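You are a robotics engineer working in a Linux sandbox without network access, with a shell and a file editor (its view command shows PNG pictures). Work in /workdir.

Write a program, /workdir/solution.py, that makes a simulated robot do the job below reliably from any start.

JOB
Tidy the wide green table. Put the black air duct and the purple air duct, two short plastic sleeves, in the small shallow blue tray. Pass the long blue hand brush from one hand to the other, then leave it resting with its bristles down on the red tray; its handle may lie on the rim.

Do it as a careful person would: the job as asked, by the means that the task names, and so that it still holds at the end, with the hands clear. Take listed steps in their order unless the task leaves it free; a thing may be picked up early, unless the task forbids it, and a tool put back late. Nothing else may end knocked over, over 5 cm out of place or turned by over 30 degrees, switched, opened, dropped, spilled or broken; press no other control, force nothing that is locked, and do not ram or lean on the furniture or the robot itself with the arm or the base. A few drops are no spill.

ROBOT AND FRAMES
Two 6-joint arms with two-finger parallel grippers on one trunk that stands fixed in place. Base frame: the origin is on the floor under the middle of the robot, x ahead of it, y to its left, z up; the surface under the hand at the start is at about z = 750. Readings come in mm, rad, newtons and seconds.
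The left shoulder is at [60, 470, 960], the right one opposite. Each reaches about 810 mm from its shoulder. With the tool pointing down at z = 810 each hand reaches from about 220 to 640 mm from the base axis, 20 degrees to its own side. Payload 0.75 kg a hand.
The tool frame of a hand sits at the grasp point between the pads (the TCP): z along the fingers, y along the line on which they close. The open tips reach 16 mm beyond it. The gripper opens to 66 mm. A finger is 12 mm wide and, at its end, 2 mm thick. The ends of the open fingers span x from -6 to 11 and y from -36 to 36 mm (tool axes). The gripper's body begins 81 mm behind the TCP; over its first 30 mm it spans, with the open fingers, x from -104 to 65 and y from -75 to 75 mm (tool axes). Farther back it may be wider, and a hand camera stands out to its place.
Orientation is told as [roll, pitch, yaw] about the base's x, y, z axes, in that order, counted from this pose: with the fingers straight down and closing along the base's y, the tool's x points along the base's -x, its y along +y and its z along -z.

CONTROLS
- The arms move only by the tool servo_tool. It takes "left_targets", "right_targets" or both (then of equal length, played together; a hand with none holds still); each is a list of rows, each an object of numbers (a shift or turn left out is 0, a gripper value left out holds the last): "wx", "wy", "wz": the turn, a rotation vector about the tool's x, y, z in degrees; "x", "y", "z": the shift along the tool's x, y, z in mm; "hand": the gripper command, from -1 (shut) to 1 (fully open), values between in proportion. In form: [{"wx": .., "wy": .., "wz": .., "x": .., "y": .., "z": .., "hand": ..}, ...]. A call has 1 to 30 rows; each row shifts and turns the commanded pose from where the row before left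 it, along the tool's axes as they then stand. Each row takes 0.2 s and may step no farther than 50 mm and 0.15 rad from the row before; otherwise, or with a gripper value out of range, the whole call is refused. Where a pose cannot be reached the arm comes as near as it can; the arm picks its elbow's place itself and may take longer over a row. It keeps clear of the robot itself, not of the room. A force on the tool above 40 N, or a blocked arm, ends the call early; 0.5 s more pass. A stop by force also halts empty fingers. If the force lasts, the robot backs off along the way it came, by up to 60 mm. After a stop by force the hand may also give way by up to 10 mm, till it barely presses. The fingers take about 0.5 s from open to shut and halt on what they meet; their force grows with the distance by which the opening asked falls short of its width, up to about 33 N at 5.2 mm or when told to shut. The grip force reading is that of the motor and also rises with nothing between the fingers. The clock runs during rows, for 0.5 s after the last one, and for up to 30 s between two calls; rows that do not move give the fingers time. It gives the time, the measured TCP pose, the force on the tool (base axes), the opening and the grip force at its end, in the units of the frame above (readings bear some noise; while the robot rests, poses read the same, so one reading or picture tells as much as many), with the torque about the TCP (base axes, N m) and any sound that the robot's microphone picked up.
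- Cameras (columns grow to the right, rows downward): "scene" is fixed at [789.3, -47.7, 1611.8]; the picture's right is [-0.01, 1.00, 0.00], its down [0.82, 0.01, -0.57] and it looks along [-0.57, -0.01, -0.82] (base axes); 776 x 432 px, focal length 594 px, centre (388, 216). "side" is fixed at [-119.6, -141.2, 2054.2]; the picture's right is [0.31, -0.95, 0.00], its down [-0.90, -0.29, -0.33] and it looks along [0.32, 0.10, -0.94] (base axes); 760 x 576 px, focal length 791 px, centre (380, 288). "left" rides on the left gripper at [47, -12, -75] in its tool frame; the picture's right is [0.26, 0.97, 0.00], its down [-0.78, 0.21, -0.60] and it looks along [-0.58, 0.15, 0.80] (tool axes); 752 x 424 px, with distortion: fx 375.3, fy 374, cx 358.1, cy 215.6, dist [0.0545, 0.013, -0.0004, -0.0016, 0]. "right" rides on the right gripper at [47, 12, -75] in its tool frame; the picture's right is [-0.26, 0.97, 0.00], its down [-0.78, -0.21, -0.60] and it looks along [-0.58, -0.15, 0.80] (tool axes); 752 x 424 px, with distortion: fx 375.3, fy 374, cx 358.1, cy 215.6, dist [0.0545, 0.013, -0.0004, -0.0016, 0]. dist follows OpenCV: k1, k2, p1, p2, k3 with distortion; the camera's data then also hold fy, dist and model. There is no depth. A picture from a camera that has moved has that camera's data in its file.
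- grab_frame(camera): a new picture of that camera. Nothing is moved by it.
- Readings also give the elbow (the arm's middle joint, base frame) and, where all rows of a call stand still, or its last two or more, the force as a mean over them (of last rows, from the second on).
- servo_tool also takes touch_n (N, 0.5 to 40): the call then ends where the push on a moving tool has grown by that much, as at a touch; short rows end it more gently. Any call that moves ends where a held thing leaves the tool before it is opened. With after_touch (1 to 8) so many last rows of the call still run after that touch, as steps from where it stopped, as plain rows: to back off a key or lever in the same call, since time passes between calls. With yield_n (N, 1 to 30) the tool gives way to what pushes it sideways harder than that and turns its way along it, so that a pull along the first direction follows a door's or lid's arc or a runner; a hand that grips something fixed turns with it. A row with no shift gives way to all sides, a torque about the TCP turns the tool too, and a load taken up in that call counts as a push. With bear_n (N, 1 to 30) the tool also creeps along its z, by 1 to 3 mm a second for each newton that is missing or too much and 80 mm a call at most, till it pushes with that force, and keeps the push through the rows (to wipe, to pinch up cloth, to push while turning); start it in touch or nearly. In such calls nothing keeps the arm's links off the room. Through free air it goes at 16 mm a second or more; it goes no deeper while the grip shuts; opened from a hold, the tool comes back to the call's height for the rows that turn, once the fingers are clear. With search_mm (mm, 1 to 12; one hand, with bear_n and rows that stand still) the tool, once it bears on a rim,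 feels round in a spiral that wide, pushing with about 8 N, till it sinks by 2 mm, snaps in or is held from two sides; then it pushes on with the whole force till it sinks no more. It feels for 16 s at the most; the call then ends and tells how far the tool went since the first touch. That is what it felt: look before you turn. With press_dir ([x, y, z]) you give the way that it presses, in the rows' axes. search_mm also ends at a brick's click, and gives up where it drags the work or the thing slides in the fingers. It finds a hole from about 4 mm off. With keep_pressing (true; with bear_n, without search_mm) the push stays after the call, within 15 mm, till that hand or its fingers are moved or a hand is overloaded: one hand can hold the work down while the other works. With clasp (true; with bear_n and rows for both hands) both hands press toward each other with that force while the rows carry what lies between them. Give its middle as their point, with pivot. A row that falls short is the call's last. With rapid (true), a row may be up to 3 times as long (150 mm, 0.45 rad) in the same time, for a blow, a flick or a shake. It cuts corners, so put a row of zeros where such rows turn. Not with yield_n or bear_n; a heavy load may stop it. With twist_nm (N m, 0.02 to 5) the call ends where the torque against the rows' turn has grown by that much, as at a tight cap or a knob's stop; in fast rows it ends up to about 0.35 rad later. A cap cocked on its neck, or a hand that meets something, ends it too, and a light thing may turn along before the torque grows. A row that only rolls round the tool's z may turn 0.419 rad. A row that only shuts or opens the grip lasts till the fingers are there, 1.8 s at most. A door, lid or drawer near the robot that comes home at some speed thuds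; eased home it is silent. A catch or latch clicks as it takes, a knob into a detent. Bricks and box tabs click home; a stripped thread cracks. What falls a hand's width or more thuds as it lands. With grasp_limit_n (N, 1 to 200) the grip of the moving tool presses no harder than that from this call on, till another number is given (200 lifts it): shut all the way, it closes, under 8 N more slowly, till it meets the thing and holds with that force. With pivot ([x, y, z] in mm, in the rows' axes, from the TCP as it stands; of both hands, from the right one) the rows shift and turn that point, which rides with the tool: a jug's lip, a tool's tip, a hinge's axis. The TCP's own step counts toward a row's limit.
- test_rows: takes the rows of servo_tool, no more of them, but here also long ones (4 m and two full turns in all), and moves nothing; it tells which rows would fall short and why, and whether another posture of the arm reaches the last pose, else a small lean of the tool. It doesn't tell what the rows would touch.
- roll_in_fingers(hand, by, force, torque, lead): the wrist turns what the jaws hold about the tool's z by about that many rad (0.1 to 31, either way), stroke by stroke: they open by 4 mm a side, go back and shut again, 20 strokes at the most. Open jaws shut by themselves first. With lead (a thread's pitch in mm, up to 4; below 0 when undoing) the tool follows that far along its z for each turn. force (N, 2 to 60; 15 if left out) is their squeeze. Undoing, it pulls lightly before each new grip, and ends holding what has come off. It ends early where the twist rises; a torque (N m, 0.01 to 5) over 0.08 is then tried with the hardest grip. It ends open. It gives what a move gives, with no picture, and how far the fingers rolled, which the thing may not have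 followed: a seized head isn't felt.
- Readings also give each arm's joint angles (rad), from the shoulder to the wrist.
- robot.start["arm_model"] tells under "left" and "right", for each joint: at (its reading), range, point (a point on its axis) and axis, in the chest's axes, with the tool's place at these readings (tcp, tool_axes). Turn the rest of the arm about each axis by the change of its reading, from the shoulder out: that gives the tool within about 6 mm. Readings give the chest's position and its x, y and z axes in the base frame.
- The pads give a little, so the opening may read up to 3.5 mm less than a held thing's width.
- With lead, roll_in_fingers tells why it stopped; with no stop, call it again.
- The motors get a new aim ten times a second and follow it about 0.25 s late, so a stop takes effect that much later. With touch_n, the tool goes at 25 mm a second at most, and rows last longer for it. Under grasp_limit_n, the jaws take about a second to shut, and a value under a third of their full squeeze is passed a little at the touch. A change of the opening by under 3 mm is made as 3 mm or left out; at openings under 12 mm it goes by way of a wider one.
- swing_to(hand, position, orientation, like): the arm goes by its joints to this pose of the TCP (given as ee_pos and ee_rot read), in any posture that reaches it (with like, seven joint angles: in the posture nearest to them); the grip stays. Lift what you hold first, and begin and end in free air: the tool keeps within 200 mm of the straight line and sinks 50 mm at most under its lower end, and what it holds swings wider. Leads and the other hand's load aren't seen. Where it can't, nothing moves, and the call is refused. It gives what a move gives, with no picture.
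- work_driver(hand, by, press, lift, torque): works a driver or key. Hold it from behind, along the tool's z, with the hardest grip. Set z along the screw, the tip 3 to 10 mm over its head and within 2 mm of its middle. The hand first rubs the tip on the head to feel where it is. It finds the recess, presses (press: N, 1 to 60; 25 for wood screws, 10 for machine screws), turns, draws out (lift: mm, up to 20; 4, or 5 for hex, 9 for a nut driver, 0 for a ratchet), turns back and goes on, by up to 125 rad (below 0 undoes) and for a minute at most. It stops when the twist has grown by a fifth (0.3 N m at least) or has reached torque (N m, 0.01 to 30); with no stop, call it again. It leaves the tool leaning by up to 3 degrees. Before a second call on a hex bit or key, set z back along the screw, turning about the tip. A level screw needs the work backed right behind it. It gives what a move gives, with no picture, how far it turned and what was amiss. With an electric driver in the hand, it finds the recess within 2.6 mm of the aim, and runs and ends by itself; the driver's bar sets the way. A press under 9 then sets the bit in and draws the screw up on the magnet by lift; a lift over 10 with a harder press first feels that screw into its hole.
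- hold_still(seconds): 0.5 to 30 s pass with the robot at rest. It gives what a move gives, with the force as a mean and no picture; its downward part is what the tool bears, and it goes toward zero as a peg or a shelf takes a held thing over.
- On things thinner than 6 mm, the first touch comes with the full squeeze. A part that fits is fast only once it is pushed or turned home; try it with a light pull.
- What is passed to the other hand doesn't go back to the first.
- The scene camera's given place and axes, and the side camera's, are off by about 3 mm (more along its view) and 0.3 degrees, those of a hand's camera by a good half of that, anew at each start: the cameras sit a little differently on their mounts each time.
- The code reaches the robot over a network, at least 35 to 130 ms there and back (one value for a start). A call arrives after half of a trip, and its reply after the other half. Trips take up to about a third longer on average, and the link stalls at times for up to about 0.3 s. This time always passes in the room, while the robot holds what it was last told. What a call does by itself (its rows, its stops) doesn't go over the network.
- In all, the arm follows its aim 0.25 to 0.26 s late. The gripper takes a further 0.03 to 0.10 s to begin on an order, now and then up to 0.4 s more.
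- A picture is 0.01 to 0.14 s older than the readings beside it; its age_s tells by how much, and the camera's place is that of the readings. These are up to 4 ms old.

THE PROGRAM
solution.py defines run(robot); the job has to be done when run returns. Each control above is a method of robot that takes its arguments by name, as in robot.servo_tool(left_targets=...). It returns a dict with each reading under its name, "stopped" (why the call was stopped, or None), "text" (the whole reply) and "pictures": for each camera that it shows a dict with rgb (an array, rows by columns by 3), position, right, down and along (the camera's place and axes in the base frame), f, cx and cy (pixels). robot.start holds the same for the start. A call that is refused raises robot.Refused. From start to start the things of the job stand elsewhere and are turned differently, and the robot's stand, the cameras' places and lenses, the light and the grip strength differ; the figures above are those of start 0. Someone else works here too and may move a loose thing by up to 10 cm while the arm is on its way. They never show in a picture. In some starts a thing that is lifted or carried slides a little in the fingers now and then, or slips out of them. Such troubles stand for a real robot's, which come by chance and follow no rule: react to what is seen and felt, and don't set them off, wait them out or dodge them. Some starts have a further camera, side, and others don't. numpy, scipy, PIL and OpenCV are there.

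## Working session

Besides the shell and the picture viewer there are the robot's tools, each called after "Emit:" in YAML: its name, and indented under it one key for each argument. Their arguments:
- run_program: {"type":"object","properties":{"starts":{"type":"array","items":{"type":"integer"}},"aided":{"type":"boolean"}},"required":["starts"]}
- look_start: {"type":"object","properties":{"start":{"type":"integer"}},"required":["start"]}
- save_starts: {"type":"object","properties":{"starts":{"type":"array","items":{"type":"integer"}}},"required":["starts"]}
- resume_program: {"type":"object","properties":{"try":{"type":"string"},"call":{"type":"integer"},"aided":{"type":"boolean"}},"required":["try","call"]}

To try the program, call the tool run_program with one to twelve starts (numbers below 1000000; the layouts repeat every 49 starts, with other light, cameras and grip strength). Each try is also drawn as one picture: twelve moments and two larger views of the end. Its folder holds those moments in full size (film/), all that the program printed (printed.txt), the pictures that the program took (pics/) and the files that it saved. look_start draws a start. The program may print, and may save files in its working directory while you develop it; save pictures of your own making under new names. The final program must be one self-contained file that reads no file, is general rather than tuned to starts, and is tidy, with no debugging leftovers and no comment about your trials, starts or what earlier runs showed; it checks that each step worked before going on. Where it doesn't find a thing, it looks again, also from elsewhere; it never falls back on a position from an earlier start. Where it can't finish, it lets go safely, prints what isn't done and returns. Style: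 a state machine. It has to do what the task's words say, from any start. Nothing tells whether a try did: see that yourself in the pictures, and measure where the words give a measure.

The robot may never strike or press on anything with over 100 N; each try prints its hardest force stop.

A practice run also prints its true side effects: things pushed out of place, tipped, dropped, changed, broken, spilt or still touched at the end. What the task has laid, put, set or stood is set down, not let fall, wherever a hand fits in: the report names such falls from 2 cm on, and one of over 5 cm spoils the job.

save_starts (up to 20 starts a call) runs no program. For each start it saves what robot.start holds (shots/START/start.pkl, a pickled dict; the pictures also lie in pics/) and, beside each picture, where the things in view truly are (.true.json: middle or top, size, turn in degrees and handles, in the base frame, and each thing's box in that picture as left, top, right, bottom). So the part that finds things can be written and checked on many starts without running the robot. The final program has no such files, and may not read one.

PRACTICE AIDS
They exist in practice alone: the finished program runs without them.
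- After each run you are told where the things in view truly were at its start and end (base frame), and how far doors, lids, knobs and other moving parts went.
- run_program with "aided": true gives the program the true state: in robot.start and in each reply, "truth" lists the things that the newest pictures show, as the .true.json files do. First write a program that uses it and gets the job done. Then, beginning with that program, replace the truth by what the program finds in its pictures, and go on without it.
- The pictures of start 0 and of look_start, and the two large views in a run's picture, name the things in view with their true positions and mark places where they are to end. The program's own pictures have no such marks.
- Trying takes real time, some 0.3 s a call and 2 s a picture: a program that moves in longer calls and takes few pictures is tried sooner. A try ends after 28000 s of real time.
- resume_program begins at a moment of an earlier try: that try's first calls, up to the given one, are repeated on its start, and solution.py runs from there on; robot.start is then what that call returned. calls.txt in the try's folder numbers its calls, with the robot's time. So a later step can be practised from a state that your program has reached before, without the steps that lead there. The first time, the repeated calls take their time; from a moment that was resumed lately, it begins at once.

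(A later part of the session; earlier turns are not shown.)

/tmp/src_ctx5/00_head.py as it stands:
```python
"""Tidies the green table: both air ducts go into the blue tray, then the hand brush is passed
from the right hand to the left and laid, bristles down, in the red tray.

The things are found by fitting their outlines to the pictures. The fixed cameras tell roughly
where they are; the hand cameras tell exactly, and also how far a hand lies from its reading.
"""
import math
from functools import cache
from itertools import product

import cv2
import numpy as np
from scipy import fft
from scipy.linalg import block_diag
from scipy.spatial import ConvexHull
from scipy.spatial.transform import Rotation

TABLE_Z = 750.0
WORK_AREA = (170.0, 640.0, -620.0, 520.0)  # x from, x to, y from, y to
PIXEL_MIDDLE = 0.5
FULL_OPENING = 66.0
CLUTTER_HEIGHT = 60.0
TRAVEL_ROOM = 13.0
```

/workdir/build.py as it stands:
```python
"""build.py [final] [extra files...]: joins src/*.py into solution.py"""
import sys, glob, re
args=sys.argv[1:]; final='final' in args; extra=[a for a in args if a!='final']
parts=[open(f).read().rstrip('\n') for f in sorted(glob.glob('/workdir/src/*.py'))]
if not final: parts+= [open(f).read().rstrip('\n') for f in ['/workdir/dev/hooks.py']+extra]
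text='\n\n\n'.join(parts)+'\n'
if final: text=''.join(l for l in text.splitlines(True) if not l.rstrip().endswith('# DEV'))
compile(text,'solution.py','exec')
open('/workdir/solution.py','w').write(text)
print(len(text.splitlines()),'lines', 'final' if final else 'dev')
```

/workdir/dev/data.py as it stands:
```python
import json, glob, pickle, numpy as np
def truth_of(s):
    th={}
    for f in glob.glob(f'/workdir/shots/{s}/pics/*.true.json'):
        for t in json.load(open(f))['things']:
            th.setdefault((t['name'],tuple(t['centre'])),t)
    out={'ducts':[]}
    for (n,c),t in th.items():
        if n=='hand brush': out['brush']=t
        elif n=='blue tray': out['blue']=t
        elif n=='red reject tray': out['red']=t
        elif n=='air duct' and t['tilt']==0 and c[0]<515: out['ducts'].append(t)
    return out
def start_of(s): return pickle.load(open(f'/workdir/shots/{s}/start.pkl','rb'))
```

```bash
cd /workdir; cp solution.py /tmp/solution_final_v1.py; cat /tmp/cfg2.py; cat dev/hooks.py; cat src/45_world.py
```

```text
DEV['seek']=False
import pickle as _pickle, time as _time
np.set_printoptions(precision=1, suppress=True, linewidth=170)
DEV = dict(n=0, truth=None, calls=0, t=0.0, noside=False)
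class Logged:
    def __init__(self, robot):
        self._r = robot; self.start = robot.start; self.Refused = robot.Refused
        DEV['truth'] = robot.start.get('truth')
        if DEV['noside']: self.start['pictures'].pop('side', None)
    def __getattr__(self, name):
        f = getattr(self._r, name)
        def call(**kw):
            r = f(**kw); DEV['calls'] += 1
            if r.get('truth'):
                DEV['truth'] = tr = r['truth']
                for t in (tr.get('things', []) if isinstance(tr, dict) else tr):
                    if t['name'].endswith('tray') and 'centre' in t:
                        old = DEV.setdefault(t['name'], t['centre'])
                        if np.abs(np.subtract(old, t['centre'])).max() > 4: log('TRAY', t['name'], I(np.subtract(t['centre'], old))); DEV[t['name']] = t['centre']
            if 'time_s' in r: DEV['t'] = r['time_s']
            if r.get('stopped'): log('STOP', name, r['stopped'], '|', r['text'][:300].replace('\n', ' / '))
            return r
        return call
def log(*a): print(f"[{DEV['calls']:3d} {DEV['t']:5.1f}]", *a, flush=True)
def true_of(name, T):
    tr = DEV['truth']
    if not tr: return None
    if isinstance(tr, dict): tr = tr.get('things', [])
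    key = {'brush': 'hand brush', 'red tray': 'red reject tray', 'blue tray': 'blue tray'}.get(name, 'air duct')
    c = [t for t in tr if t['name'] == key and 'centre' in t]
    return min(c, key=lambda t: np.linalg.norm(np.array(t['centre']) - T[:3, 3])) if c else None
def I(v): return '[' + ','.join(f'{x:.0f}' for x in v) + ']'
def true_pitch(t):
    d = np.array(t['handles'][0]) - t['centre']
    return np.degrees(np.arctan2(d[2], np.hypot(d[0], d[1])) - np.arctan2(23.7, 84.5))
def tell(name, T):
    h = {'brush': 39, 'red tray': 35, 'blue tray': 14}.get(name, 13)
    c = carry(T, (0, 0, h)); tilt = np.degrees(np.arccos(min(1, T[2, 2])))
    t = true_of(name, T)
    s = name.split()[0][:3] + ('k' if 'black' in name else '') + ('e' + I(c - t['centre']) if t else I(c))
    if name == 'brush':
        e = np.degrees(Rotation.from_matrix(T[:3, :3]).as_euler('xyz'))
        s += f"p{-e[1]:.0f}r{e[0]:.0f}"
        if t: s += f"(p{true_pitch(t):.0f}t{t['tilt']})"
    elif tilt > 1 or (t and t['tilt']): s += f"t{tilt:.0f}" + (f"({t['tilt']})" if t else '')
    return s
def _debug(self, view, guesses, arm=None, tag=''):
    DEV['n'] += 1
    im = view.rgb[:, :, ::-1].astype(np.uint8).copy()
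    names = []
    for g in guesses:
        name = next((t.name for t in self.things.values() if t.shape is g.shape), '?')
        _, at, _, _ = view.outline(g.shape, g.pose, g.hiders + [b for o in guesses if o is not g for b in o.bodies()])
        for p in at: cv2.circle(im, tuple(np.round(p * 8).astype(int).tolist()), 10, (0, 255, 255) if g.confirmed() else (0, 0, 255), -1, cv2.LINE_AA, 3)
        if g.in_view or not g.whole: names.append(f"{tell(name, g.pose)}{g.seen}/{g.telling}{'' if g.confirmed() else '?'}")
    cv2.imwrite(f"dbg_{DEV['n']:03d}.jpg", im, [cv2.IMWRITE_JPEG_QUALITY, 80])
    log(f"pic {DEV['n']} {tag}", *([arm.side[0] + I(arm.pose[:3, 3]) + 'sk' + I(arm.skew[:3]) + I(np.degrees(arm.skew[3:]))] if arm else []), *names)
World.debug = _debug
def _desc(g):
    if g is None: return 'None'
    z=g.pose[:3,2]
    if not g.end: return f"l{np.degrees(np.arccos(-z[2])):.0f}"
    fl='F' if g.pose[0,0]*(1 if g.end=='front' else -1)>0 else 'N'
    return f"{g.pose[0,3]:.0f}{g.end[0]}{np.degrees(np.arcsin(abs(z[0]))):.0f}{fl}"+(f"r{np.degrees(np.arctan2(z[1],-z[2])):.0f}" if abs(z[1])>.01 else '')
World.debug_plans = lambda self, plans: log('plans', *[f"{a.side}:{c:.1f} {_desc(g)};" for c, g, a in plans])
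World.debug_route = lambda self, arm, r: log(f'route {arm.side} room {r[0]:.0f} from', I(r[1][:3, 3]), 'to', I(r[3][:3, 3]), len(r[2]))
World.debug_state = lambda self, job, state: log('==', state.__name__, job.thing and job.thing.name, job.arm and job.arm.side, _desc(job.grip), 'open', job.left.opening, job.right.opening)
_run = run
def run(robot):
    import io, contextlib, traceback
    with open('log.txt', 'w') as f:
        with contextlib.redirect_stdout(f):
            try: _run(Logged(robot))
            except Exception: print(traceback.format_exc())
    lines = open('log.txt').read().splitlines()
    seq = [l.split('==')[1].split() for l in lines if '==' in l]
    print(' '.join(w[0][:4] + (f'({w[2][0]}{w[3]})' if w[0] in ('present', 'lay', 'shift') else '') for w in seq if w[0] != 'choose'))
    print('\n'.join([l[:110] for l in lines if 'STOP' in l or 'CLEAR' in l or 'TRAY' in l or 'SLID' in l][:8] + lines[-1:] if lines[-1] else lines[-8:]))
def _lag(self, lag, likely):
    if np.abs(lag - likely).max() > 0.012: log('lag', self.side, I(1000 * lag), I(1000 * likely), I(self.way))
Arm.debug_lag = _lag
def _seek(self, thing, place, score, g):
    if DEV.get('seek'): log('  seek', I(place[:3, 3]), f'm{score:.3f}', tell(thing.name, g.pose), 'z', I(10 * g.pose[:3, 2]), f'{g.seen}/{g.telling}/{g.in_view} c{g.closeness:.2f}')
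World.debug_seek = _seek
_track = World.track
def _tracking(self, view, holder, *a):
    old = holder.grip; g = _track(self, view, holder, *a)
    d = step_between(inverse(old), inverse(holder.grip))
    if not holder.load.period: d[5] = 0
    if np.linalg.norm(d[:3]) > (14 if holder.load.period else 5) or np.linalg.norm(d[3:]) > 0.17: log('SLID', holder.load.name, I(d[:3]), I(np.degrees(d[3:])))
    return g
World.track = _tracking
World.debug_clear = lambda self, arm, way, h: log('CLEAR', arm.side, I(way * h))
_world_seek = World.seek
def _dumping_seek(self, view, thing):
    if thing.askew and thing.period and DEV.get('dump'):
        def plain(v): return dict(v.__dict__, rgb=v.rgb.astype(np.uint8), maps=None, riding=[(s.corners, T, m) for s, T, m in v.riding], standing=[(s.corners, T, m) for s, T, m in v.standing])
        _pickle.dump(dict(view=plain(view), witnesses=[plain(w) for w in thing.witnesses if w is not view], poses={n: t.pose for n, t in self.things.items()},
                          truth=true_of('brush', np.eye(4))), open(f"seek_{DEV['calls']:03d}_{int(view.size[0])}.pkl", 'wb'))
    return _world_seek(self, view, thing)
World.seek = _dumping_seek
# ------------------------------------------------------------------ what is known of the table

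def loose(shift, angle):
    """The spread of a pose that may be off in every way."""
    return np.diag([shift] * 3 + [angle] * 3)


RIGID = loose(1e-3, 1e-5)


def at_rest(thing, T, shift, angle):
    """The spread of a thing that rests at T: on something level, unless it lies askew."""
    if not thing.askew:
        return np.diag([shift, shift, 0.3, 1e-3, 1e-3, angle if thing.period else 1e-4])
    turns = T[:3, :3].T * np.array([[angle], [angle], [angle if thing.period else 1e-4]])
    return block_diag(np.diag([shift, shift, shift / 3]), turns)


def in_fingers(hand, T, shift, angle):
    """The spread of a held thing at T: it may slide and pivot between the pads, and be off in every way."""
    x, y, z = hand[:3, :3].T
    pivot = np.r_[np.cross(y, T[:3, 3] - hand[:3, 3]), y]
    return np.vstack([loose(shift, angle), np.r_[5 * x, 0, 0, 0], np.r_[5 * z, 0, 0, 0], 0.14 * pivot])


def distance(A, B):
    return np.linalg.norm(A[:2, 3] - B[:2, 3])


def gap(points, bodies):
    """The least distance between the points and the bodies, up to 40 mm; below zero they overlap."""
    low, high = points.min(axis=0), points.max(axis=0)
    least = 40.0
    for solid, T, _ in bodies:
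        corners = carry(T, solid.corners)
        near_low, near_high = corners.min(axis=0) - max(least, 0), corners.max(axis=0) + max(least, 0)
        if (near_low < high).all() and (low < near_high).all():
            near = points[((near_low < points) & (points < near_high)).all(axis=1)]
            least = solid.depth(carry(inverse(T), near)).min(initial=least)
    return least


def room_to_rise(points, bodies, way=UP):
    return min(gap(points + height * way, bodies) for height in (10, 20, 35, 55, 80))


def overhung(points, bodies):
    """Tells whether the points would come too near to one of the bodies if they rose straight up."""
    return room_to_rise(points, bodies) < min(gap(points, bodies), 7) - 1.5


class World:
    """The things' poses and the arms, kept up to date from the pictures and the readings."""

    def __init__(self, robot):
        self.robot = robot
        self.things = make_things()
        self.arms = {side: Arm(robot, side, self.note) for side in ("left", "right")}
        self.fixed = [c for c in ("scene", "side") if c in robot.start["pictures"]]
        self.camera_poses = {}
        self.last_views = {}        # of the fixed cameras
        self.cells = np.stack(np.meshgrid(np.arange(*WORK_AREA[:2], 8.0), np.arange(*WORK_AREA[2:], 8.0),
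                                          [TABLE_Z + 20], indexing="ij"), -1)[:, :, 0]
        self.white = np.zeros(self.cells.shape[:2], np.uint8)
        self.clutter_away = np.full(self.white.shape, 100.0, np.float32)
        self.changes = 0            # how often a thing has been found elsewhere than it was
        self.near_edge = math.inf   # the table is known to reach this near to the robot

    def note(self, reply):
        for arm in self.arms.values():
            arm.update(reply)

    def other(self, arm):
        return next(a for a in self.arms.values() if a is not arm)

    def holder(self, thing):
        return next((arm for arm in self.arms.values() if arm.load is thing), None)

    def resting(self):
        return [t for t in self.things.values() if t.pose is not None and not self.holder(t)]

    def in_the_way(self, thing=None):
        """The bodies of the resting things but this one."""
        return [(s, t.pose, 1.0) for t in self.resting() if t is not thing for s in t.obstacle]

    def obstacles(self, but=None):
        return self.in_the_way(but) + [(PLATFORM, np.eye(4), 0.0)]

    def around(self, arm):
        """All that this arm has to keep clear of, the other arm and its load included."""
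        other = self.other(arm)
        load = [(s, other.pose @ other.grip, 0.0) for s in other.load.obstacle] if other.load else []
        return self.obstacles() + other.bodies(0.0) + load

    def support(self, points):
        """The height of the table or the tray under each point."""
        height = np.full(len(points), TABLE_Z)
        for tray in self.resting():
            if tray.size:
                inset = tray.inset(points)
                height += np.where(inset > TRAY_RIM, TRAY_FLOOR, tray.size[2]) * (inset > 0)
        return height

    def note_clutter(self, view):
        """Marks where this picture shows the white parts that are no business of the job."""
        cells = self.cells.reshape(-1, 3)
        at = view.project(cells)
        known = view.inside(at)
        known[known] = ~view.blocked(cells[known], self.in_the_way())
        if known.any():
            self.white.reshape(-1)[known] = sample(view.maps["white"], at[known]) > 0.5
        solid = cv2.morphologyEx(self.white, cv2.MORPH_OPEN, np.ones((2, 2), np.uint8))
        self.clutter_away = 8.0 * np.minimum(cv2.distanceTransform(1 - solid, cv2.DIST_L2, 3), 12) - 4

    def clutter_gap(self, points):
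        at = np.clip((points[:, :2] - self.cells[0, 0, :2]) / 8, 0, np.array(self.white.shape) - 1)
        return np.maximum(sample(self.clutter_away, at[:, ::-1]), points[:, 2] - TABLE_Z - CLUTTER_HEIGHT).min()

    def view(self, camera):
        picture = self.robot.grab_frame(camera=camera)["pictures"][camera]
        view = View(picture)
        view.standing = [(PLATFORM, np.eye(4), 0.0)]
        for arm in self.arms.values():
            if arm.side == camera:
                arm.see_at(view.pose @ inverse(arm.camera))
                view.pose = arm.pose @ arm.camera
                view.riding = [(s, inverse(arm.camera) @ T, 1.5) for s, T in hand_bodies(arm.opening, with_palm=False)]
            else:
                view.standing += arm.bodies(4.0)
        view.pose = self.camera_poses.get(camera, view.pose)
        return view

    def loads(self, but=None):
        """The bodies of the held things but this one."""
        return [(s, arm.pose @ arm.grip, 4.0) for arm in self.arms.values()
                if arm.load and arm.load is not but for s in arm.load.obstacle]

    def refine(self, view, thing, T, reaches, spread):
        """Fits one thing to a picture, from the pose T on."""
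        guess = Guess(thing, T, spread)
        guess.hiders = self.in_the_way(thing) + self.loads(thing)
        jiggle(view, guess)
        fit(view, [guess], RIGID, reaches)
        return guess

    def match_brush(self, views, point, starts):
        """Fits the brush, however it lies about a point, to all these pictures at once: its pose and its score."""
        brush, tray = self.things["brush"], self.things["blue tray"]
        lookalikes = [] if tray.pose is None else [(s, tray.pose, 6.0) for s in tray.shape.solids]
        return match_brush([Silhouette(v, point, self.in_the_way(brush), lookalikes) for v in views], starts)

    def ways_to_lie(self, view, thing, T):
        """The poses in which a thing may lie if it shows about where it would at T, each with a spread and a score."""
        if not thing.askew:
            return [(T, at_rest(thing, T, 12.0, 0.12), 1.0)]
        point = standing(*T[:2, 3], yaw_of(T), TABLE_Z + thing.top)
        starts = [point @ pose(-attitude @ thing.middle * (0, 1, 1), attitude) for attitude in thing.attitudes]
        if thing.name == "brush":
            T, score = self.match_brush([view] + [w for w in thing.witnesses if w is not view], point[:3, 3], starts)
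            return [(T, at_rest(thing, T, 3.0, 0.03), score / 200)]
        depth = np.r_[unit(view.pose[:3, 3] - point[:3, 3]) * thing.top / 2, 0, 0, 0]
        return [(T, np.vstack([at_rest(thing, T, 12.0, 0.2), depth]), 1.0) for T in starts]

    def seek(self, view, thing):
        """Seeks a thing all over a picture: its pose and how surely it is there, or None."""
        places = search(view, thing, self.in_the_way(thing) + self.loads(thing))
        if thing.askew and thing.pose is not None:
            places.append((standing(*carry(thing.pose, thing.middle * (0, 0, 1))[:2], yaw_of(thing.pose)), 0.7))
        best = None
        for place, score in places:
            for T, spread, credit in self.ways_to_lie(view, thing, place):
                guess = self.refine(view, thing, T, (10, 6, 4, 3), spread)
                merit = score ** (0.3 if thing.askew else 1) * credit * (0.1 + guess.closeness)
                merit *= min(1.0, 2 * guess.in_view / guess.whole)
                if thing.pose is not None:
                    merit /= 1 + (distance(guess.pose, thing.pose) / 120) ** 2
                self.debug_seek(thing, place, merit, guess)  # DEV
                shunned = any(distance(guess.pose, wrong) < 25 for wrong in thing.not_at)
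                if guess.confirmed() and score * guess.share > 0.2 and not shunned and (not best or merit > best[1]):
                    best = guess.pose, merit
        return best

    def find_near(self, view, thing):
        """Where a picture shows a thing: near where it was, or else anywhere; None where it doesn't."""
        if thing.pose is not None:
            guess = self.refine(view, thing, thing.pose, (16, 10, 6, 4, 3), at_rest(thing, thing.pose, 12.0, 0.06))
            if guess.confirmed() and guess.share > 0.72:
                return guess.pose
            if thing.size and guess.in_view < 0.4 * guess.whole:
                return None
        found = self.seek(view, thing)
        return found and found[0]

    def track(self, view, holder, shift, angle):
        """Finds how a thing now sits in the fingers; tells whether the picture shows it there."""
        thing, T = holder.load, holder.pose @ holder.grip
        guess = self.refine(view, thing, T, (16, 10, 6, 4, 3), in_fingers(holder.pose, T, shift, angle))
        if guess.confirmed():
            holder.grip = inverse(holder.pose) @ guess.pose
        thing.pose = holder.pose @ holder.grip
        return guess

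    def relocate(self, thing, T):
        """Notes that a thing has been moved, and with a tray what lies in it."""
        if thing.pose is not None and T is not None:
            if offset(T, thing.pose, 80) < 9 and not thing.askew:
                return
            for inner in self.resting() if thing.size else ():
                if not inner.size and thing.inset(carry(inner.pose, inner.middle)) > 0:
                    turned = wrap(yaw_of(T) - yaw_of(thing.pose), math.pi)
                    inner.pose = standing(*T[:2, 3], turned) @ shifted(inner.pose, -thing.pose[:3, 3])
        thing.pose, thing.doubt = T, ROUGH
        self.changes += 1

    def find_again(self, views, thing):
        """Where the fixed cameras show a thing; its last pose where they can't tell, None where it is gone."""
        gone = thing.pose is None
        if not gone:
            spread = at_rest(thing, thing.pose, 10.0, 0.06)
            checks = [self.refine(view, thing, thing.pose, (5, 3, 3), spread) for view in views]
            best = max(checks, key=lambda g: g.seen * g.confirmed())
            if best.confirmed() and not (thing.period and best.doubtful()):
                return thing.pose if thing.askew and offset(best.pose, thing.pose, 80) < 15 else best.pose
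            gone = not best.confirmed() and any(g.refuted() for g in checks)
            if not (gone or thing.period and any(g.doubtful() for g in checks)):
                return thing.pose
        thing.witnesses = views if thing.askew else []
        found = [s for s in (self.seek(view, thing) for view in views) if s]
        return max(found, key=lambda s: s[1])[0] if found else None if gone else thing.pose

    def calibrate(self):
        """Fits the fixed cameras' last pictures to where the hands' cameras have since shown the things to be."""
        for camera, view in self.last_views.items():
            guesses = [Guess(t, t.pose, at_rest(t, t.pose, t.doubt / 2, t.doubt / 300))
                       for t in self.resting() if not t.askew]
            align(view, guesses, 0.015)
            fit(view, guesses, loose(4.0, 0.005), (8, 6, 4, 3))
            if sum(g.confirmed() for g in guesses) >= 2 and not any(g.doubtful() and g.whole > 80 for g in guesses):
                self.camera_poses[camera] = view.pose
            self.debug(view, guesses + [Guess(t, t.pose, RIGID) for t in self.resting() if t.askew], None, camera)  # DEV

    def survey(self, things, forget=True):
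        """Checks these things with the fixed cameras, and seeks those that are not where they were."""
        self.calibrate()
        views = self.last_views = {camera: self.view(camera) for camera in self.fixed}
        for thing in things:
            if self.holder(thing):
                guess = self.track(views["scene"], self.holder(thing), 2.0, 0.02)
                self.debug(views["scene"], [guess], None, "held")  # DEV
                continue
            T = self.find_again(list(views.values()), thing)
            if T is not thing.pose and (forget or T is not None):
                self.relocate(thing, T)
        for view in views.values():
            self.note_clutter(view)

    def bearings(self, arm):
        """A new picture of a hand's camera, with that camera and the resting things fitted to it."""
        widest, play = (0.05, loose(4.0, 0.02)) if arm.skew_known else (0.17, loose(9.0, 0.05))
        for last_try in (False, True):
            view = self.view(arm.side)
            expected, changes = view.pose, self.changes
            guesses = {t: Guess(t, t.pose, at_rest(t, t.pose, t.doubt, t.doubt / 150))
                       for t in self.resting() if not t.askew}
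            askew = [(s, t.pose, 4.0) for t in self.resting() if t.askew for s in t.obstacle]
            for guess in guesses.values():
                guess.hiders = self.loads() + askew
            align(view, list(guesses.values()), widest)
            for thing, guess in guesses.items():
                if thing.doubt > SURE:
                    jiggle(view, guess)
            fit(view, list(guesses.values()), play, (16, 12, 8, 5, 3))
            jumped = arm.skew_known and offset(view.pose, expected, 150) > 14
            suspects = [t for t, g in guesses.items() if g.doubtful() or jumped and g.in_view]
            if suspects and not last_try:
                self.debug(view, list(guesses.values()), arm, "suspect")  # DEV
                self.survey(suspects, forget=False)
            if self.changes == changes:
                break
        if not any(g.confirmed() for g in guesses.values()):
            view.pose = expected
        return view, guesses, expected, play

    def look(self, arm, target=None, anew=False):
        """Takes a picture with a hand's camera, to learn the hand's true pose and the things' poses.

        Tells whether the target is there: True, False, or None where the picture leaves it open.
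        """
        view, guesses, expected, play = self.bearings(arm)
        marks = {t: g for t, g in guesses.items() if g.confirmed()}
        if target and not (target in marks or target.askew or self.holder(target)):
            T = self.find_near(view, target)
            if T is not None:
                marks[target] = guesses[target] = Guess(target, T, at_rest(target, T, 6.0, 0.05))
        if marks:
            fit(view, list(marks.values()), play, (4, 3, 3), expected)
            arm.skew = step_between(arm.reading, view.pose @ inverse(arm.camera))
            arm.skew_known = True
        for thing, guess in marks.items():
            thing.pose, thing.doubt = guess.pose, SURE if guess.seen > 0.3 * guess.whole else thing.doubt
        if target and target.askew and not self.holder(target):
            found = self.seek(view, target) if anew else None
            T = found[0] if found else target.pose
            if T is not None:
                guesses[target] = self.refine(view, target, T, (10, 6, 4, 3), at_rest(target, T, 5.0, 0.05))
                target.pose = guesses[target].pose if guesses[target].confirmed() else target.pose
        for holder in self.arms.values():
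            if holder.load:
                guesses[holder.load] = self.track(view, holder, *((1.0, 0.01) if holder is arm else (5.0, 0.03)))
        if not self.loads():
            self.note_clutter(view)
        self.debug(view, list(guesses.values()), arm)  # DEV
        guess = guesses.get(target)
        return None if guess is None else True if guess.confirmed() else False if guess.refuted() else None

    def get_clear(self, arm):
        """Takes a hand aslant out from under whatever is over it or over its load."""
        points, bodies = arm.points(arm.pose), self.around(arm)
        if overhung(points, bodies):
            slants = [UP + lean * heading(k * math.pi / 4) for lean in (0.5, 1.0, 2.0) for k in range(8)]
            way = max([UP] + [w for w in slants if arm.strain(shifted(arm.pose, 30 * w)) < math.inf],
                      key=lambda w: min(room_to_rise(points, bodies, w), 14) - 2 * np.linalg.norm(w))
            height = next((h for h in (15, 30, 45) if room_to_rise(points + h * way, bodies) > 10), 60)
            self.debug_clear(arm, way, height)  # DEV
            arm.move(shifted(arm.pose, height * way), pace=8.0)

    def travel(self, arm, goal):
        """Takes a hand to a pose, as low as the things and the other arm allow."""
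        self.get_clear(arm)
        bodies, pace = self.around(arm), 24.0 if arm.load else 40.0

        def room(T):
            points = arm.points(T)
            return min(gap(points, bodies), self.clutter_gap(points), points[:, 2].min() - TABLE_Z)

        def raised(T, level):
            return shifted(T, UP * max(level - T[2, 3], 0.0))

        def routes():
            for level in min(arm.pose[2, 3], goal[2, 3]) + np.array([0, 15, 30, 45, 60, 80, 100, 130, 170, 220]):
                start, end = raised(arm.pose, level), raised(goal, level)
                for path in arm.ways(arm.link.solve(arm.as_read(start), arm.q), end, pace):
                    yield min(room(T) for T in [start] + [arm.pose_at(q) for q in path]), start, path, end

        best = None
        for route in routes():
            best = route if best is None or route[0] > best[0] + 2 else best
            if best[0] >= TRAVEL_ROOM:
                break
        _, start, path, end = best
        self.debug_route(arm, best)  # DEV
        if start[2, 3] > arm.pose[2, 3] + 1:
            arm.move(start, pace / 2)
        arm.follow(path)
        if end[2, 3] > goal[2, 3] + 1:
            arm.move(goal, pace / 2)
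```

```bash
cd /workdir; cat src/40_arm.py; cat src/20_models.py; cat src/00_head.py
```

```text
# ------------------------------------------------------------------ the arms

class Linkage:
    """One arm's kinematics: waist, shoulder, elbow and a wrist of three crossing axes."""

    def __init__(self, model, chest):
        self.used = [i for i, (low, high) in enumerate(model["range"]) if high > low]
        at = np.array(model["at"])[self.used]
        self.limits = np.array(model["range"])[self.used]
        points = carry(chest, np.array(model["point"])[self.used])
        axes = unit(np.array(model["axis"])[self.used])
        self.shoulder = points[1]
        upper, fore = points[2] - points[1], points[4] - points[2]
        tool = carry(chest, model["tcp"]) - points[4]
        self.upper, self.fore, self.tool = (np.linalg.norm(v) for v in (upper, fore, tool))
        self.signs = np.sign([axes[0, 2], 1, 1, axes[3] @ fore, 1, axes[5] @ tool])
        ahead = heading(self.signs[0] * at[0])
        self.upper_rise = math.atan2(upper[2], upper @ ahead) + at[1]  # both with the joints at zero
        self.fore_rise = math.atan2(fore[2], fore @ ahead) + at[1] + at[2]
        self.rest_axes = turn((0, -math.pi / 2, 0)) @ TOOL_DOWN

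    def joints(self, q):
        """Where the shoulder, the elbow and the wrist are."""
        ahead, rise, pitch = heading(self.signs[0] * q[0]), self.upper_rise - q[1], q[1] + q[2] - self.fore_rise
        elbow = self.shoulder + self.upper * (math.cos(rise) * ahead + math.sin(rise) * UP)
        return self.shoulder, elbow, elbow + self.fore * (math.cos(pitch) * ahead - math.sin(pitch) * UP)

    def forward(self, q):
        a = q * self.signs
        forearm = Rotation.from_euler("ZY", [a[0], a[1] + a[2] - self.fore_rise])
        axes = (forearm * Rotation.from_euler("XYX", a[3:])).as_matrix()
        return pose(self.joints(q)[2] + self.tool * axes[:, 0], axes @ self.rest_axes)

    def spare(self, T):
        """How much farther from the shoulder the wrist could be than it is with the tool at T."""
        wrist = T[..., :3, 3] - self.tool * T[..., :3, 2]
        return self.upper + self.fore - np.linalg.norm(wrist - self.shoulder, axis=-1)

    def solve(self, T, near=None):
        """The joint angles for a pose: nearest to given ones, or else with the wrist bent down."""
        x, y, z = T[:3, 3] - self.tool * T[:3, 2] - self.shoulder
        span = self.upper + self.fore - max(self.spare(T), 0.01)
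        waist, rise = math.atan2(y, x), math.atan2(z, math.hypot(x, y))
        upper, fore = (math.acos(np.clip((a * a + span * span - b * b) / (2 * a * span), -1, 1))
                       for a, b in ((self.upper, self.fore), (self.fore, self.upper)))
        shoulder, pitch = self.upper_rise - rise - upper, fore - rise
        M = Rotation.from_euler("ZY", [waist, pitch]).as_matrix().T @ T[:3, :3] @ self.rest_axes.T
        options = []
        for s in (1, -1):
            wrist = (math.atan2(s * M[1, 0], -s * M[2, 0]), s * math.acos(np.clip(M[0, 0], -1, 1)),
                     math.atan2(s * M[0, 1], s * M[0, 2]))
            q = np.array([waist, shoulder, pitch + self.fore_rise - shoulder, *wrist]) * self.signs
            options.append(q if near is None else near + wrap(q - near))
        return options[0] if near is None else min(options, key=lambda q: np.abs(q - near).sum())

    def play(self, q):
        """How far the joints are from the nearest of their limits."""
        return min((q - self.limits[:, 0]).min(), (self.limits[:, 1] - q).min())


def tool_pose(reply, side):
    return pose(reply[f"{side}_ee_pos"],
                Rotation.from_euler("xyz", reply[f"{side}_ee_rot"]).as_matrix() @ TOOL_DOWN)


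class Stopped(Exception):
    """A move ended early: by a force, a blocked arm or a lost load."""

    def __init__(self, arm, why):
        super().__init__(why)
        self.arm = arm


class Arm:
    """Moves one hand to true poses, allowing for its joints' friction and its readings' error."""

    def __init__(self, robot, side, note):
        start = robot.start
        self.robot, self.side, self.note = robot, side, note
        self.link = Linkage(start["arm_model"][side], pose(start["chest position"]))
        self.update(start)
        self.camera = inverse(self.reading) @ picture_pose(start["pictures"][side])
        self.aim = self.reading              # the commanded pose
        self.way = np.zeros(6)               # which way each joint last went
        self.lag_up = np.array([3, 13, 4, 5, 7, 5]) / 1000    # how far each joint trails its command
        self.lag_down = np.array([-2, -20, -11, -3, -5, -6]) / 1000
        self.skew = np.zeros(6)              # the step from the read pose to the true one
        self.skew_known = False
        self.load, self.grip = None, None    # the held thing, and its pose in the tool frame
        self.sag = 0.0                       # the angle by which that may sink between the pads
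        self.troubles = []                   # the poses at which something went wrong

    def update(self, reply):
        self.reading = tool_pose(reply, self.side)
        self.q = self.link.solve(self.reading, np.array(reply[f"{self.side}_joint angles"])[self.link.used])
        self.opening = reply[f"{self.side}_grip_width"]

    def see_at(self, reading):
        self.reading, self.q = reading, self.link.solve(reading, self.q)

    @property
    def pose(self):
        return nudged(self.reading, self.skew)

    def as_read(self, T):
        return nudged(T, -self.skew)

    def pose_at(self, q):
        return nudged(self.link.forward(q), self.skew)

    def stretch(self, T):
        """The cost of reaching as far as T, one pose or many; inf where it is too far."""
        spare = self.link.spare(T - pose(self.skew[:3]) + np.eye(4))
        return np.where(spare < 20, math.inf, short_of(spare, 80, 22) ** 2)

    def twist(self, T):
        """The cost of the joints' angles at T, and of earlier troubles near it; inf at a joint's limit."""
        q = self.link.solve(self.as_read(T))
        play = self.link.play(q)
        if play < 0.08:
            return math.inf
        troubles = sum(12 * math.exp(-(offset(T, where, 100) / 30) ** 2) for where in self.troubles)
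        return short_of(play, 0.3, 0.12) + short_of(abs(q[4]), 0.5, 0.15) + troubles

    def strain(self, T):
        stretch = float(self.stretch(T))
        return stretch + (self.twist(T) if stretch < math.inf else 0)

    def relief(self):
        """The shift that eases a far-stretched arm, in which friction reads as a great force."""
        shoulder, _, wrist = self.link.joints(self.q)
        return unit(shoulder - wrist) * max(65 - self.link.spare(self.reading), 0.0)

    def weight_factor(self, q):
        """The shoulder trails the more in lifting, the farther out the wrist is."""
        shoulder, _, wrist = self.link.joints(q)
        return np.array([1, (np.linalg.norm((wrist - shoulder)[:2]) / 400) ** 1.5, 1, 1, 1, 1])

    def send(self, rows, **options):
        for i in range(0, len(rows), 30):
            try:
                reply = self.robot.servo_tool(**{f"{self.side}_targets": rows[i:i + 30]}, **options)
            except self.robot.Refused as refusal:
                self.aim = self.reading
                raise Stopped(self, str(refusal)) from refusal
            self.note(reply)
            if reply["stopped"]:
                self.aim = self.reading
                raise Stopped(self, reply["stopped"])

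    def follow(self, path, **options):
        """Leads the joints through these angles, each commanded ahead by its expected lag."""
        last = self.q
        lag = self.link.solve(self.aim, last) - last
        rows, driven = [], np.zeros(6, bool)
        for q in path:
            going = np.abs(q - last) > 0.0012
            self.way = np.where(going, np.sign(q - last), self.way)
            lag = np.where(going, np.where(self.way > 0, self.lag_up, self.lag_down * self.weight_factor(q)), lag)
            last = np.where(going, q, last)
            driven |= going
            aim = self.link.forward(q + lag)
            step = step_between(self.aim, aim)
            count = math.ceil(max(np.linalg.norm(step[:3]) / 48, np.linalg.norm(step[3:]) / 0.145, 0.1))
            for _ in range(count):
                local = (step.reshape(2, 3) / count) @ self.aim[:3, :3]
                values = [*local[0], *np.degrees(local[1])]
                rows.append(dict(zip(("x", "y", "z", "wx", "wy", "wz"), map(float, values))))
                self.aim = nudged(self.aim, step / count)
        self.send(rows, **options)
        self.learn_lag(driven)

    def learn_lag(self, driven):
        """Notes how far the joints trail. More than friction explains means that the robot cut the command short."""
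        lag, factor = self.link.solve(self.aim, self.q) - self.q, self.weight_factor(self.q)
        up, down = np.clip(lag, -0.008, 0.03), np.clip(lag, -0.045 * factor, 0.008)
        self.lag_up = np.where(driven & (self.way > 0), up, self.lag_up)
        self.lag_down = np.where(driven & (self.way < 0), down / factor, self.lag_down)
        likely = np.where(self.way > 0, up, down)
        self.debug_lag(lag, likely)  # DEV
        if np.abs(lag - likely)[driven].max(initial=0) > 0.012:
            self.aim = self.link.forward(self.q + likely)

    def line(self, q, T, pace, long_way=False):
        """Joint angles along the straight line from q to the true pose T, about pace mm apart."""
        start = self.link.forward(q)
        step = step_between(start, self.as_read(T))
        if long_way:
            step[3:] -= 2 * math.pi * unit(step[3:])
        count = math.ceil(max(np.linalg.norm(step[:3]), 260 * np.linalg.norm(step[3:]), 0.1) / pace)
        path = []
        for k in range(1, count + 1):
            q = self.link.solve(nudged(start, step * k / count), q)
            path.append(q)
        return path

    def sweep(self, q, T, pace):
        """Joint angles from q to the true pose T, all joints turning evenly."""
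        change = self.link.solve(self.as_read(T)) - q
        poses = [self.link.forward(q + change * t) for t in np.linspace(0, 1, 9)]
        steps = np.array([step_between(a, b) for a, b in zip(poses, poses[1:])])
        length = max(np.linalg.norm(steps[:, :3], axis=1).sum(), 260 * np.linalg.norm(steps[:, 3:], axis=1).sum(),
                     150 * np.abs(change).max(), 0.1)
        count = math.ceil(length / pace)
        return [q + change * k / count for k in range(1, count + 1)]

    def ways(self, q, T, pace):
        """The smooth paths from q to the true pose T, the plainest first."""
        end = self.link.solve(self.as_read(T))
        about_vertical = abs(unit(step_between(self.pose_at(q), T)[3:])[2]) > 0.95
        for long_way in (False, True)[:1 + bool(about_vertical)]:
            path = self.line(q, T, pace, long_way)
            smooth = np.abs(np.diff([q] + path, axis=0)).max() < 0.012 * pace
            if smooth and np.abs(path[-1] - end).max() < 0.01 and min(map(self.link.play, path)) > 0.03:
                yield path
        yield self.sweep(q, T, pace)

    def move(self, T, pace=20.0, within=None):
        """Goes straight to the true pose T, and corrects till it is within that many mm."""
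        self.follow(self.line(self.q, T, pace))
        for _ in range(3 if within else 0):
            if self.miss(T) < within:
                break
            self.follow(self.line(self.q, T, pace))

    def draw_back(self, by):
        self.move(self.pose @ pose((0, 0, -by)), pace=12.0)

    def miss(self, T):
        return offset(self.pose, T, 100)

    def set_opening(self, opening):
        self.send([{"hand": float(np.clip(2 * opening / FULL_OPENING - 1, -1, 1))}])

    def bodies(self, margin):
        """The arm's and the hand's bodies, with their poses in the base frame."""
        shoulder, elbow, wrist = self.link.joints(self.q)
        links = [link_solid(shoulder - 90 * UP, shoulder - 50 * UP, 60), link_solid(shoulder, elbow, 28),
                 link_solid(elbow, wrist, 30)]
        return ([(s, np.eye(4), margin) for s in links]
                + [(s, self.pose @ T, margin) for s, T in hand_bodies(self.opening)])

    def holds(self):
        return self.load is not None and self.opening > 12

    def points(self, T):
        """Points all over the hand at T, and over its load, as far down as that may sink."""
        points = carry(T, hand_points(self.opening))
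        if self.load is None:
            return points
        load = carry(T @ self.grip, self.load.points)
        load[:, 2] -= self.sag * np.linalg.norm(load[:, :2] - T[:2, 3], axis=1)
        return np.vstack([points, load])

    def shows(self, T, points):
        """The share of the points that the hand's camera would see from T, past the fingers."""
        local = carry(inverse(T), points)
        seen = carry(inverse(self.camera), local)
        free = (np.abs(seen[:, :2]) < seen[:, 2:] * (0.85, 0.5)).all(axis=1)
        for solid, place in hand_bodies(self.opening, with_palm=False):
            free &= solid.entry(self.camera[:3, 3] - place[:3, 3], local - place[:3, 3]) > 1
        return free.mean()
# ------------------------------------------------------------------ the things and the robot
# A thing's frame lies under its middle, on what it stands on, with x along its length.

DUCT_RADIUS, DUCT_HEIGHT = 22.5, 26.0
TRAY_FLOOR, TRAY_RIM = 4.0, 9.0   # the floor's height, the rim's width
BLUE_TRAY, RED_TRAY = (162.0, 92.0, 28.0), (252.0, 172.0, 70.0)
HANDLE_RADIUS, HEAD_HALF_WIDTH = 12.0, 17.4
HEAD_FRONT, BRUSH_BALANCE, HEAD_REAR, HANDLE_END = -142.0, -35.0, 19.0, 142.0
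BRUSH_BLOCKS = [("straw", (-138, -16, 0), (14, 16, 44.4)),   # the brush, roughly: each block's colour and two corners
                ("blue", (HEAD_FRONT, -16, 45), (HEAD_REAR, 16, 59)),
                ("blue", (0, -10.5, 49), (70, 10.5, 71)), ("blue", (70, -10, 54), (139, 10, 75))]


def duct_shape(colour):
    sleeve = np.vstack([ring(DUCT_RADIUS, 0), ring(DUCT_RADIUS, 24.4), ring(21.8, DUCT_HEIGHT)])
    flange = np.vstack([ring(25.6, 0), ring(25.6, 4)])
    return Shape(colour, [sleeve, flange])


def tray_shape(colour, length, width, height):
    a, b = length / 2 - 0.3, width / 2 - 0.3
    lip = np.vstack([box(-a, a, -b, b, height - 13.5, height - 1),
                     box(1 - a, a - 1, 1 - b, b - 1, height - 1, height)])
    return Shape(colour, [lip, box(6.4 - a, a - 6.4, 6.4 - b, b - 6.4, 0, height - 12)], spacing=6.0)


def tray_walls(length, width, height):
    a, b = length / 2, width / 2
    walls = [box(-a, a, -b, b, 0, TRAY_FLOOR)]
    for s in (-1, 1):
        walls += [box(s * a, s * (a - TRAY_RIM), -b, b, 0, height), box(-a, a, s * b, s * (b - TRAY_RIM), 0, height)]
    return [Solid(w) for w in walls]


def handle_axis(x):
    """The point of the handle's axis at x, in the brush's frame."""
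    return np.array([x, 0.0, 57.5 + 0.069 * x])


def brush_shape():
    head = [(x, s * (half - inset), z)
            for z, inset in ((44.4, 2.7), (47.1, 0), (56.6, 0), (59.3, 2.7))
            for x, half in ((HEAD_FRONT + inset, 12.6), (-106, HEAD_HALF_WIDTH), (HEAD_REAR - inset, HEAD_HALF_WIDTH))
            for s in (-1, 1)]
    sections = [(-3, 11.7, 11.0), (18, 11.7, 12.6), (60, 12.1, 12.6), (108, 11.3, 12.4),
                (130, 10.7, 9.0), (138, 8.0, 6.7), (HANDLE_END, 3.2, 2.7)]
    handle = np.vstack([handle_axis(x) + ring(1, 0, 16)[:, [2, 0, 1]] * (0, wide, high)
                        for x, wide, high in sections])
    return Shape("blue", [np.array(head), handle], plain=[box(-138, 14, -16, 16, 0, 44.4)])


def finger_solid(side):
    """A finger in the tool frame, as it stands with the gripper shut."""
    tip, root = box(0, 10.5, 0, side * 2, 15, 15), box(-25, 24, 0, side * 28, -52, -52)
    return Solid(np.vstack([tip, root]))


FINGERS = {side: (finger_solid(side), Solid(box(-26, 30, 0, side * 42, -81, -48))) for side in (-1, 1)}
PALM = [Solid(box(-36, 36, -62, 62, -120, -81)), Solid(box(-104, -30, -27, 27, -135, -81)),
        Solid(box(30, 65, -24, 24, -111, -66)), Solid(box(-36, 36, -38, 38, -225, -120))]
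PLATFORM = Solid(box(-250, 178, -610, 610, 785, 834))


def hand_bodies(opening, with_palm=True):
    """The hand's bodies with their poses in the tool frame."""
    bodies = [(s, pose((0, side * opening / 2, 0))) for side, solids in FINGERS.items() for s in solids]
    return bodies + [(s, np.eye(4)) for s in PALM] * with_palm


FINGER_POINTS = {side: np.vstack([tip.surface(4.0), root.surface(12.0)]) for side, (tip, root) in FINGERS.items()}
PALM_POINTS = np.vstack([s.surface(13.0) for s in PALM])


@cache
def hand_points(opening):
    return np.vstack([PALM_POINTS] + [points + (0, side * opening / 2, 0) for side, points in FINGER_POINTS.items()])


def link_solid(a, b, radius):
    return Solid(np.vstack([p + box(-1, 1, -1, 1, -1, 1) * radius for p in (a, b)]))


class Thing:
    """A thing of the job: its shape, its top's plan for the search, and where it is thought to be."""

    def __init__(self, name, shape, plan, top, period, middle=(0, 0, 0), attitudes=(), size=None):
        self.name, self.shape, self.top, self.period = name, shape, top, period
        self.plan = plan                      # convex polygons
        self.middle = np.array(middle, float)
        self.attitudes = attitudes            # the ways in which it can lie
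        self.size = size                      # a tray's length, width and height
        self.obstacle = tray_walls(*size) if size else shape.solids
        self.points = np.vstack([s.surface(10.0) for s in shape.solids])
        self.pose, self.doubt = None, ROUGH
        self.askew = False                    # it may lie in any way and on anything
        self.not_at = []                      # places where it was sought in vain
        self.witnesses = []                   # the fixed cameras' pictures of it since it fell

    def set_on(self, spot, attitude):
        """Its pose, turned so, with its middle over a spot and its lowest point on it."""
        x, y, _ = attitude @ self.middle
        return spot @ pose((-x, -y, -(self.points @ attitude[2]).min()), attitude)

    def inset(self, points):
        """How far the points lie within a tray's outer edge, seen from above."""
        return (np.array(self.size[:2]) / 2 - np.abs(carry(inverse(self.pose), points)[..., :2])).min(axis=-1)


def make_things():
    def rectangle(x0, x1, half):
        return np.array([(x0, -half), (x1, -half), (x1, half), (x0, half)])

    things = [Thing(f"{colour} tray", tray_shape(colour, *size), [rectangle(-size[0] / 2, size[0] / 2, size[1] / 2)],
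                    size[2] - 4, math.pi, size=size)
              for colour, size in (("red", RED_TRAY), ("blue", BLUE_TRAY))]
    rolled = [turn(UP * yaw) @ turn((k * math.pi / 2, 0, 0)) for yaw in (0, math.pi) for k in range(4)]
    things.append(Thing("brush", brush_shape(),
                        [rectangle(HEAD_FRONT, HEAD_REAR, HEAD_HALF_WIDTH), rectangle(0, HANDLE_END, HANDLE_RADIUS)],
                        57.0, 2 * math.pi, (BRUSH_BALANCE, 0, 52), rolled))
    tipped = [np.eye(3), UPSIDE_DOWN] + [turn(UP * k * math.pi / 4) @ turn((0, math.pi / 2, 0)) for k in range(8)]
    things += [Thing(f"{colour} duct", duct_shape(colour), [ring(DUCT_RADIUS, 0)[:, :2]], 18.0, 0.0,
                     (0, 0, DUCT_HEIGHT / 2), tipped)
               for colour in ("purple", "black")]
    return {t.name: t for t in things}
"""Tidies the green table: both air ducts go into the blue tray, then the hand brush is passed
from one hand to the other and laid, bristles down, in the red tray.

The things are found by fitting their outlines to the pictures. The fixed cameras tell roughly
where they are; the hand cameras tell exactly, and also how far a hand lies from its reading.
"""
import math
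from functools import cache
from itertools import product

import cv2
import numpy as np
from scipy import fft
from scipy.linalg import block_diag
from scipy.spatial import ConvexHull
from scipy.spatial.transform import Rotation

TABLE_Z = 750.0
WORK_AREA = (170.0, 640.0, -620.0, 520.0)  # x from, x to, y from, y to
PIXEL_MIDDLE = 0.5
FULL_OPENING = 66.0
CLUTTER_HEIGHT = 60.0
TRAVEL_ROOM = 13.0
ROUGH, SURE = 7.0, 3.0   # how far off a thing may be, as a fixed camera or a hand's camera has seen it
```

```bash
cd /workdir; pkill -f dry.py; python3 build.py /tmp/cfg2.py; wc -l solution.py
```

```text
2095 lines dev
2095 solution.py
```

Emit:
run_program:
  starts: [2537]
  aided: true

```text
start 2537: the program ran to its end; ended at 146 s after 88 calls; force stops 0; side effects: none; picture: runs/025_start2537/film.png
truly, at the start (base frame, mm): air duct middle [329.0, 4.0, 763.0], turned 129.0 degrees; blue tray middle [399.0, 139.0, 764.0], turned 176.0 degrees; air duct middle [431.0, -17.0, 763.0], turned 41.0 degrees; hand brush middle [339.0, -319.0, 789.0], turned 83.0 degrees; red reject tray middle [475.0, -300.0, 785.0], turned -90.0 degrees; fan power button middle [576.0, 95.0, 773.0], slid to -0.0 (shut 0.0, open 2.0); fan housing middle [595.0, 90.0, 774.0], turned -90.0 degrees; battery cell middle [595.0, 47.0, 768.0], turned -90.0 degrees; motor lead middle [624.0, 161.0, 789.0]; fan power button middle [570.0, -165.0, 773.0], slid to -0.0 (shut 0.0, open 2.0); handle cover middle [598.0, 236.0, 760.0], turned -6.0 degrees; handle cover middle [601.0, 236.0, 754.0], turned -3.0 degrees; handle cover middle [598.0, 238.0, 751.0], turned 4.0 degrees; handle cover middle [604.0, 238.0, 757.0], turned 7.0 degrees; fan housing middle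 [589.0, -170.0, 774.0], turned -95.0 degrees; air duct middle [670.0, 50.0, 763.0], turned -90.0 degrees
truly, at the end (base frame, mm): air duct middle [434.0, 134.0, 767.0], turned 127.0 degrees; blue tray middle [401.0, 138.0, 764.0], turned 176.0 degrees; air duct middle [368.0, 140.0, 767.0], turned -8.0 degrees; hand brush middle [333.0, -318.0, 789.0], turned 82.0 degrees; red reject tray middle [475.0, -300.0, 785.0], turned -90.0 degrees; trim ring middle [600.0, -409.0, 816.0], turned -90.0 degrees; air duct middle [600.0, -406.0, 799.0], turned -90.0 degrees; impeller middle [600.0, -406.0, 797.0], turned -90.0 degrees; fan power button middle [581.0, -456.0, 773.0], slid to -0.0 (shut 0.0, open 2.0); hand fan middle [600.0, -461.0, 774.0], turned -90.0 degrees; handle cover middle [600.0, -497.0, 781.0], turned -90.0 degrees; cell spring middle [583.0, -246.0, 764.0], slid to -0.0 (shut 0.0, open 3.0); handle cover middle [598.0, 236.0, 760.0], turned -6.0 degrees; handle cover middle [598.0, 238.0, 751.0], turned 4.0 degrees; handle cover middle [604.0, 238.0, 757.0], turned 7.0 degrees; handle cover middle [601.0, 236.0, 754.0], turned -3.0 degrees
truly, parts that move: fan power button slides from 0 (shut) to 2 (open) mm: -0 at the start, -0 to -0 on the way, -0 at the end; cell spring slides from 0 (shut) to 3 (open) mm: -0 at the start, -0 to 1.3 on the way, -0 at the end; motor shaft turns from 0 (shut) to 360 (open) degrees: 0 at the start, 0 to 0 on the way, 0 at the end
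surv insp appr pick appr pick stow veri appr pick stow veri appr pick shif(r5r11N) put_ chec
Not done: brush
```

```bash
cd /workdir; grep -n -A70 "== approach brush" runs/025_start2537/log.txt | cut -c1-200 | head -80
```

```text
59:[ 68  73.4] == approach brush left l20 open 56.8 66.0
60-[ 68  73.4] plans left:inf None;
61-[ 68  73.4] plans right:inf None;
62-[ 68  73.4] plans left:inf None;
63-[ 68  73.4] plans right:40.9 5r11N;
64-[ 68  73.4] route left room 40 from [394,213,867] to [340,400,980] 11
65-[ 69 100.4] route right room 40 from [340,-401,975] to [335,-366,898] 8
66-[ 71 104.2] pic 29 suspect r[335,-362,899]sk[0,0,0][0,0,0] rede[-0,-3,-0]67/70 blue[0,0,-0]94/94 brue[-1,-3,0]p-0r0(p0t0)106/107 pure[-0,-1,-0]24/24 blake[-0,0,0]15/24
67-[ 71 104.2] pic 30 scene rede[-0,-3,-0]153/163 blue[-1,-1,-0]71/72 brue[0,-3,0]p-0r0(p0t0)159/161 pure[0,-0,-0]5/14? blake[-0,-0,0]22/30
68-[ 71 104.2] pic 31 side rede[-1,-2,-0]116/116 blue[0,-1,-0]84/84 brue[-0,-3,0]p-0r0(p0t0)81/81 pure[-0,-1,-0]2/5? blake[-0,0,0]13/18
69-[ 73 104.2] pic 32  r[336,-365,898]sk[1,-3,-1][-0,-2,-0] rede[-0,-3,-0]66/70 blue[0,0,-0]94/94 brue[-0,-3,0]p-0r0(p0t0)106/107 pure[-0,-0,-0]24/24 blake[-0,-0,0]15/24
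70-[ 73 104.2] == pick brush right 5r11N open 56.8 66.0
71-[ 76 109.0] pic 33  r[338,-332,846]sk[1,-3,-2][0,-2,0] rede[-0,-3,-0]54/56 blue[0,2,-0]62/63 brue[-1,-3,0]p-0r0(p0t0)98/99 pure[-0,-1,-0]22/22 blake[-0,0,0]5/10?
72-[ 78 110.9] pic 34  r[337,-331,830]sk[1,-3,-1][0,-2,0] rede[-0,-4,-0]56/59 blue[0,2,-0]35/35 brue[-1,-3,0]p0r0(p0t0)100/101 pure[-0,-1,-0]1/1?
73-[ 80 112.8] pic 35  r[338,-328,804]sk[1,-3,-1][0,-2,0] rede[-0,-3,-0]28/28 blue[0,2,-0]15/15 brue[-1,-4,0]p0r0(p0t0)102/102
74-[ 82 115.7] == choose brush right 5r11N open 56.8 35.4
75-[ 82 115.7] == shift brush right 5r11N open 56.8 35.4
76-[ 82 115.7] == choose brush right 5r11N open 56.8 35.4
77-[ 82 115.7] == put_aside brush right 5r11N open 56.8 35.4
78-[ 85 141.3] == choose brush right 5r11N open 56.8 49.6
79-[ 85 141.3] == check brush right 5r11N open 56.8 49.6
80-[ 85 141.3] route right room 25 from [334,-335,855] to [340,-400,980] 8
81-[ 86 145.1] pic 36 scene rede[0,-2,-0]154/163 blue[-0,1,-0]89/89 pure[-1,1,-0]29/31 blake[1,-1,0]20/30 brue[1,-4,0]p-0r-1(p0t0)0/0?
82-[ 86 145.1] pic 37 side rede[-1,-2,-0]124/124 blue[0,0,-0]112/113 pure[-0,-0,-0]24/25 blake[0,0,0]16/24 brue[1,-4,0]p-0r-1(p0t0)0/0?
83-Not done: brush
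```

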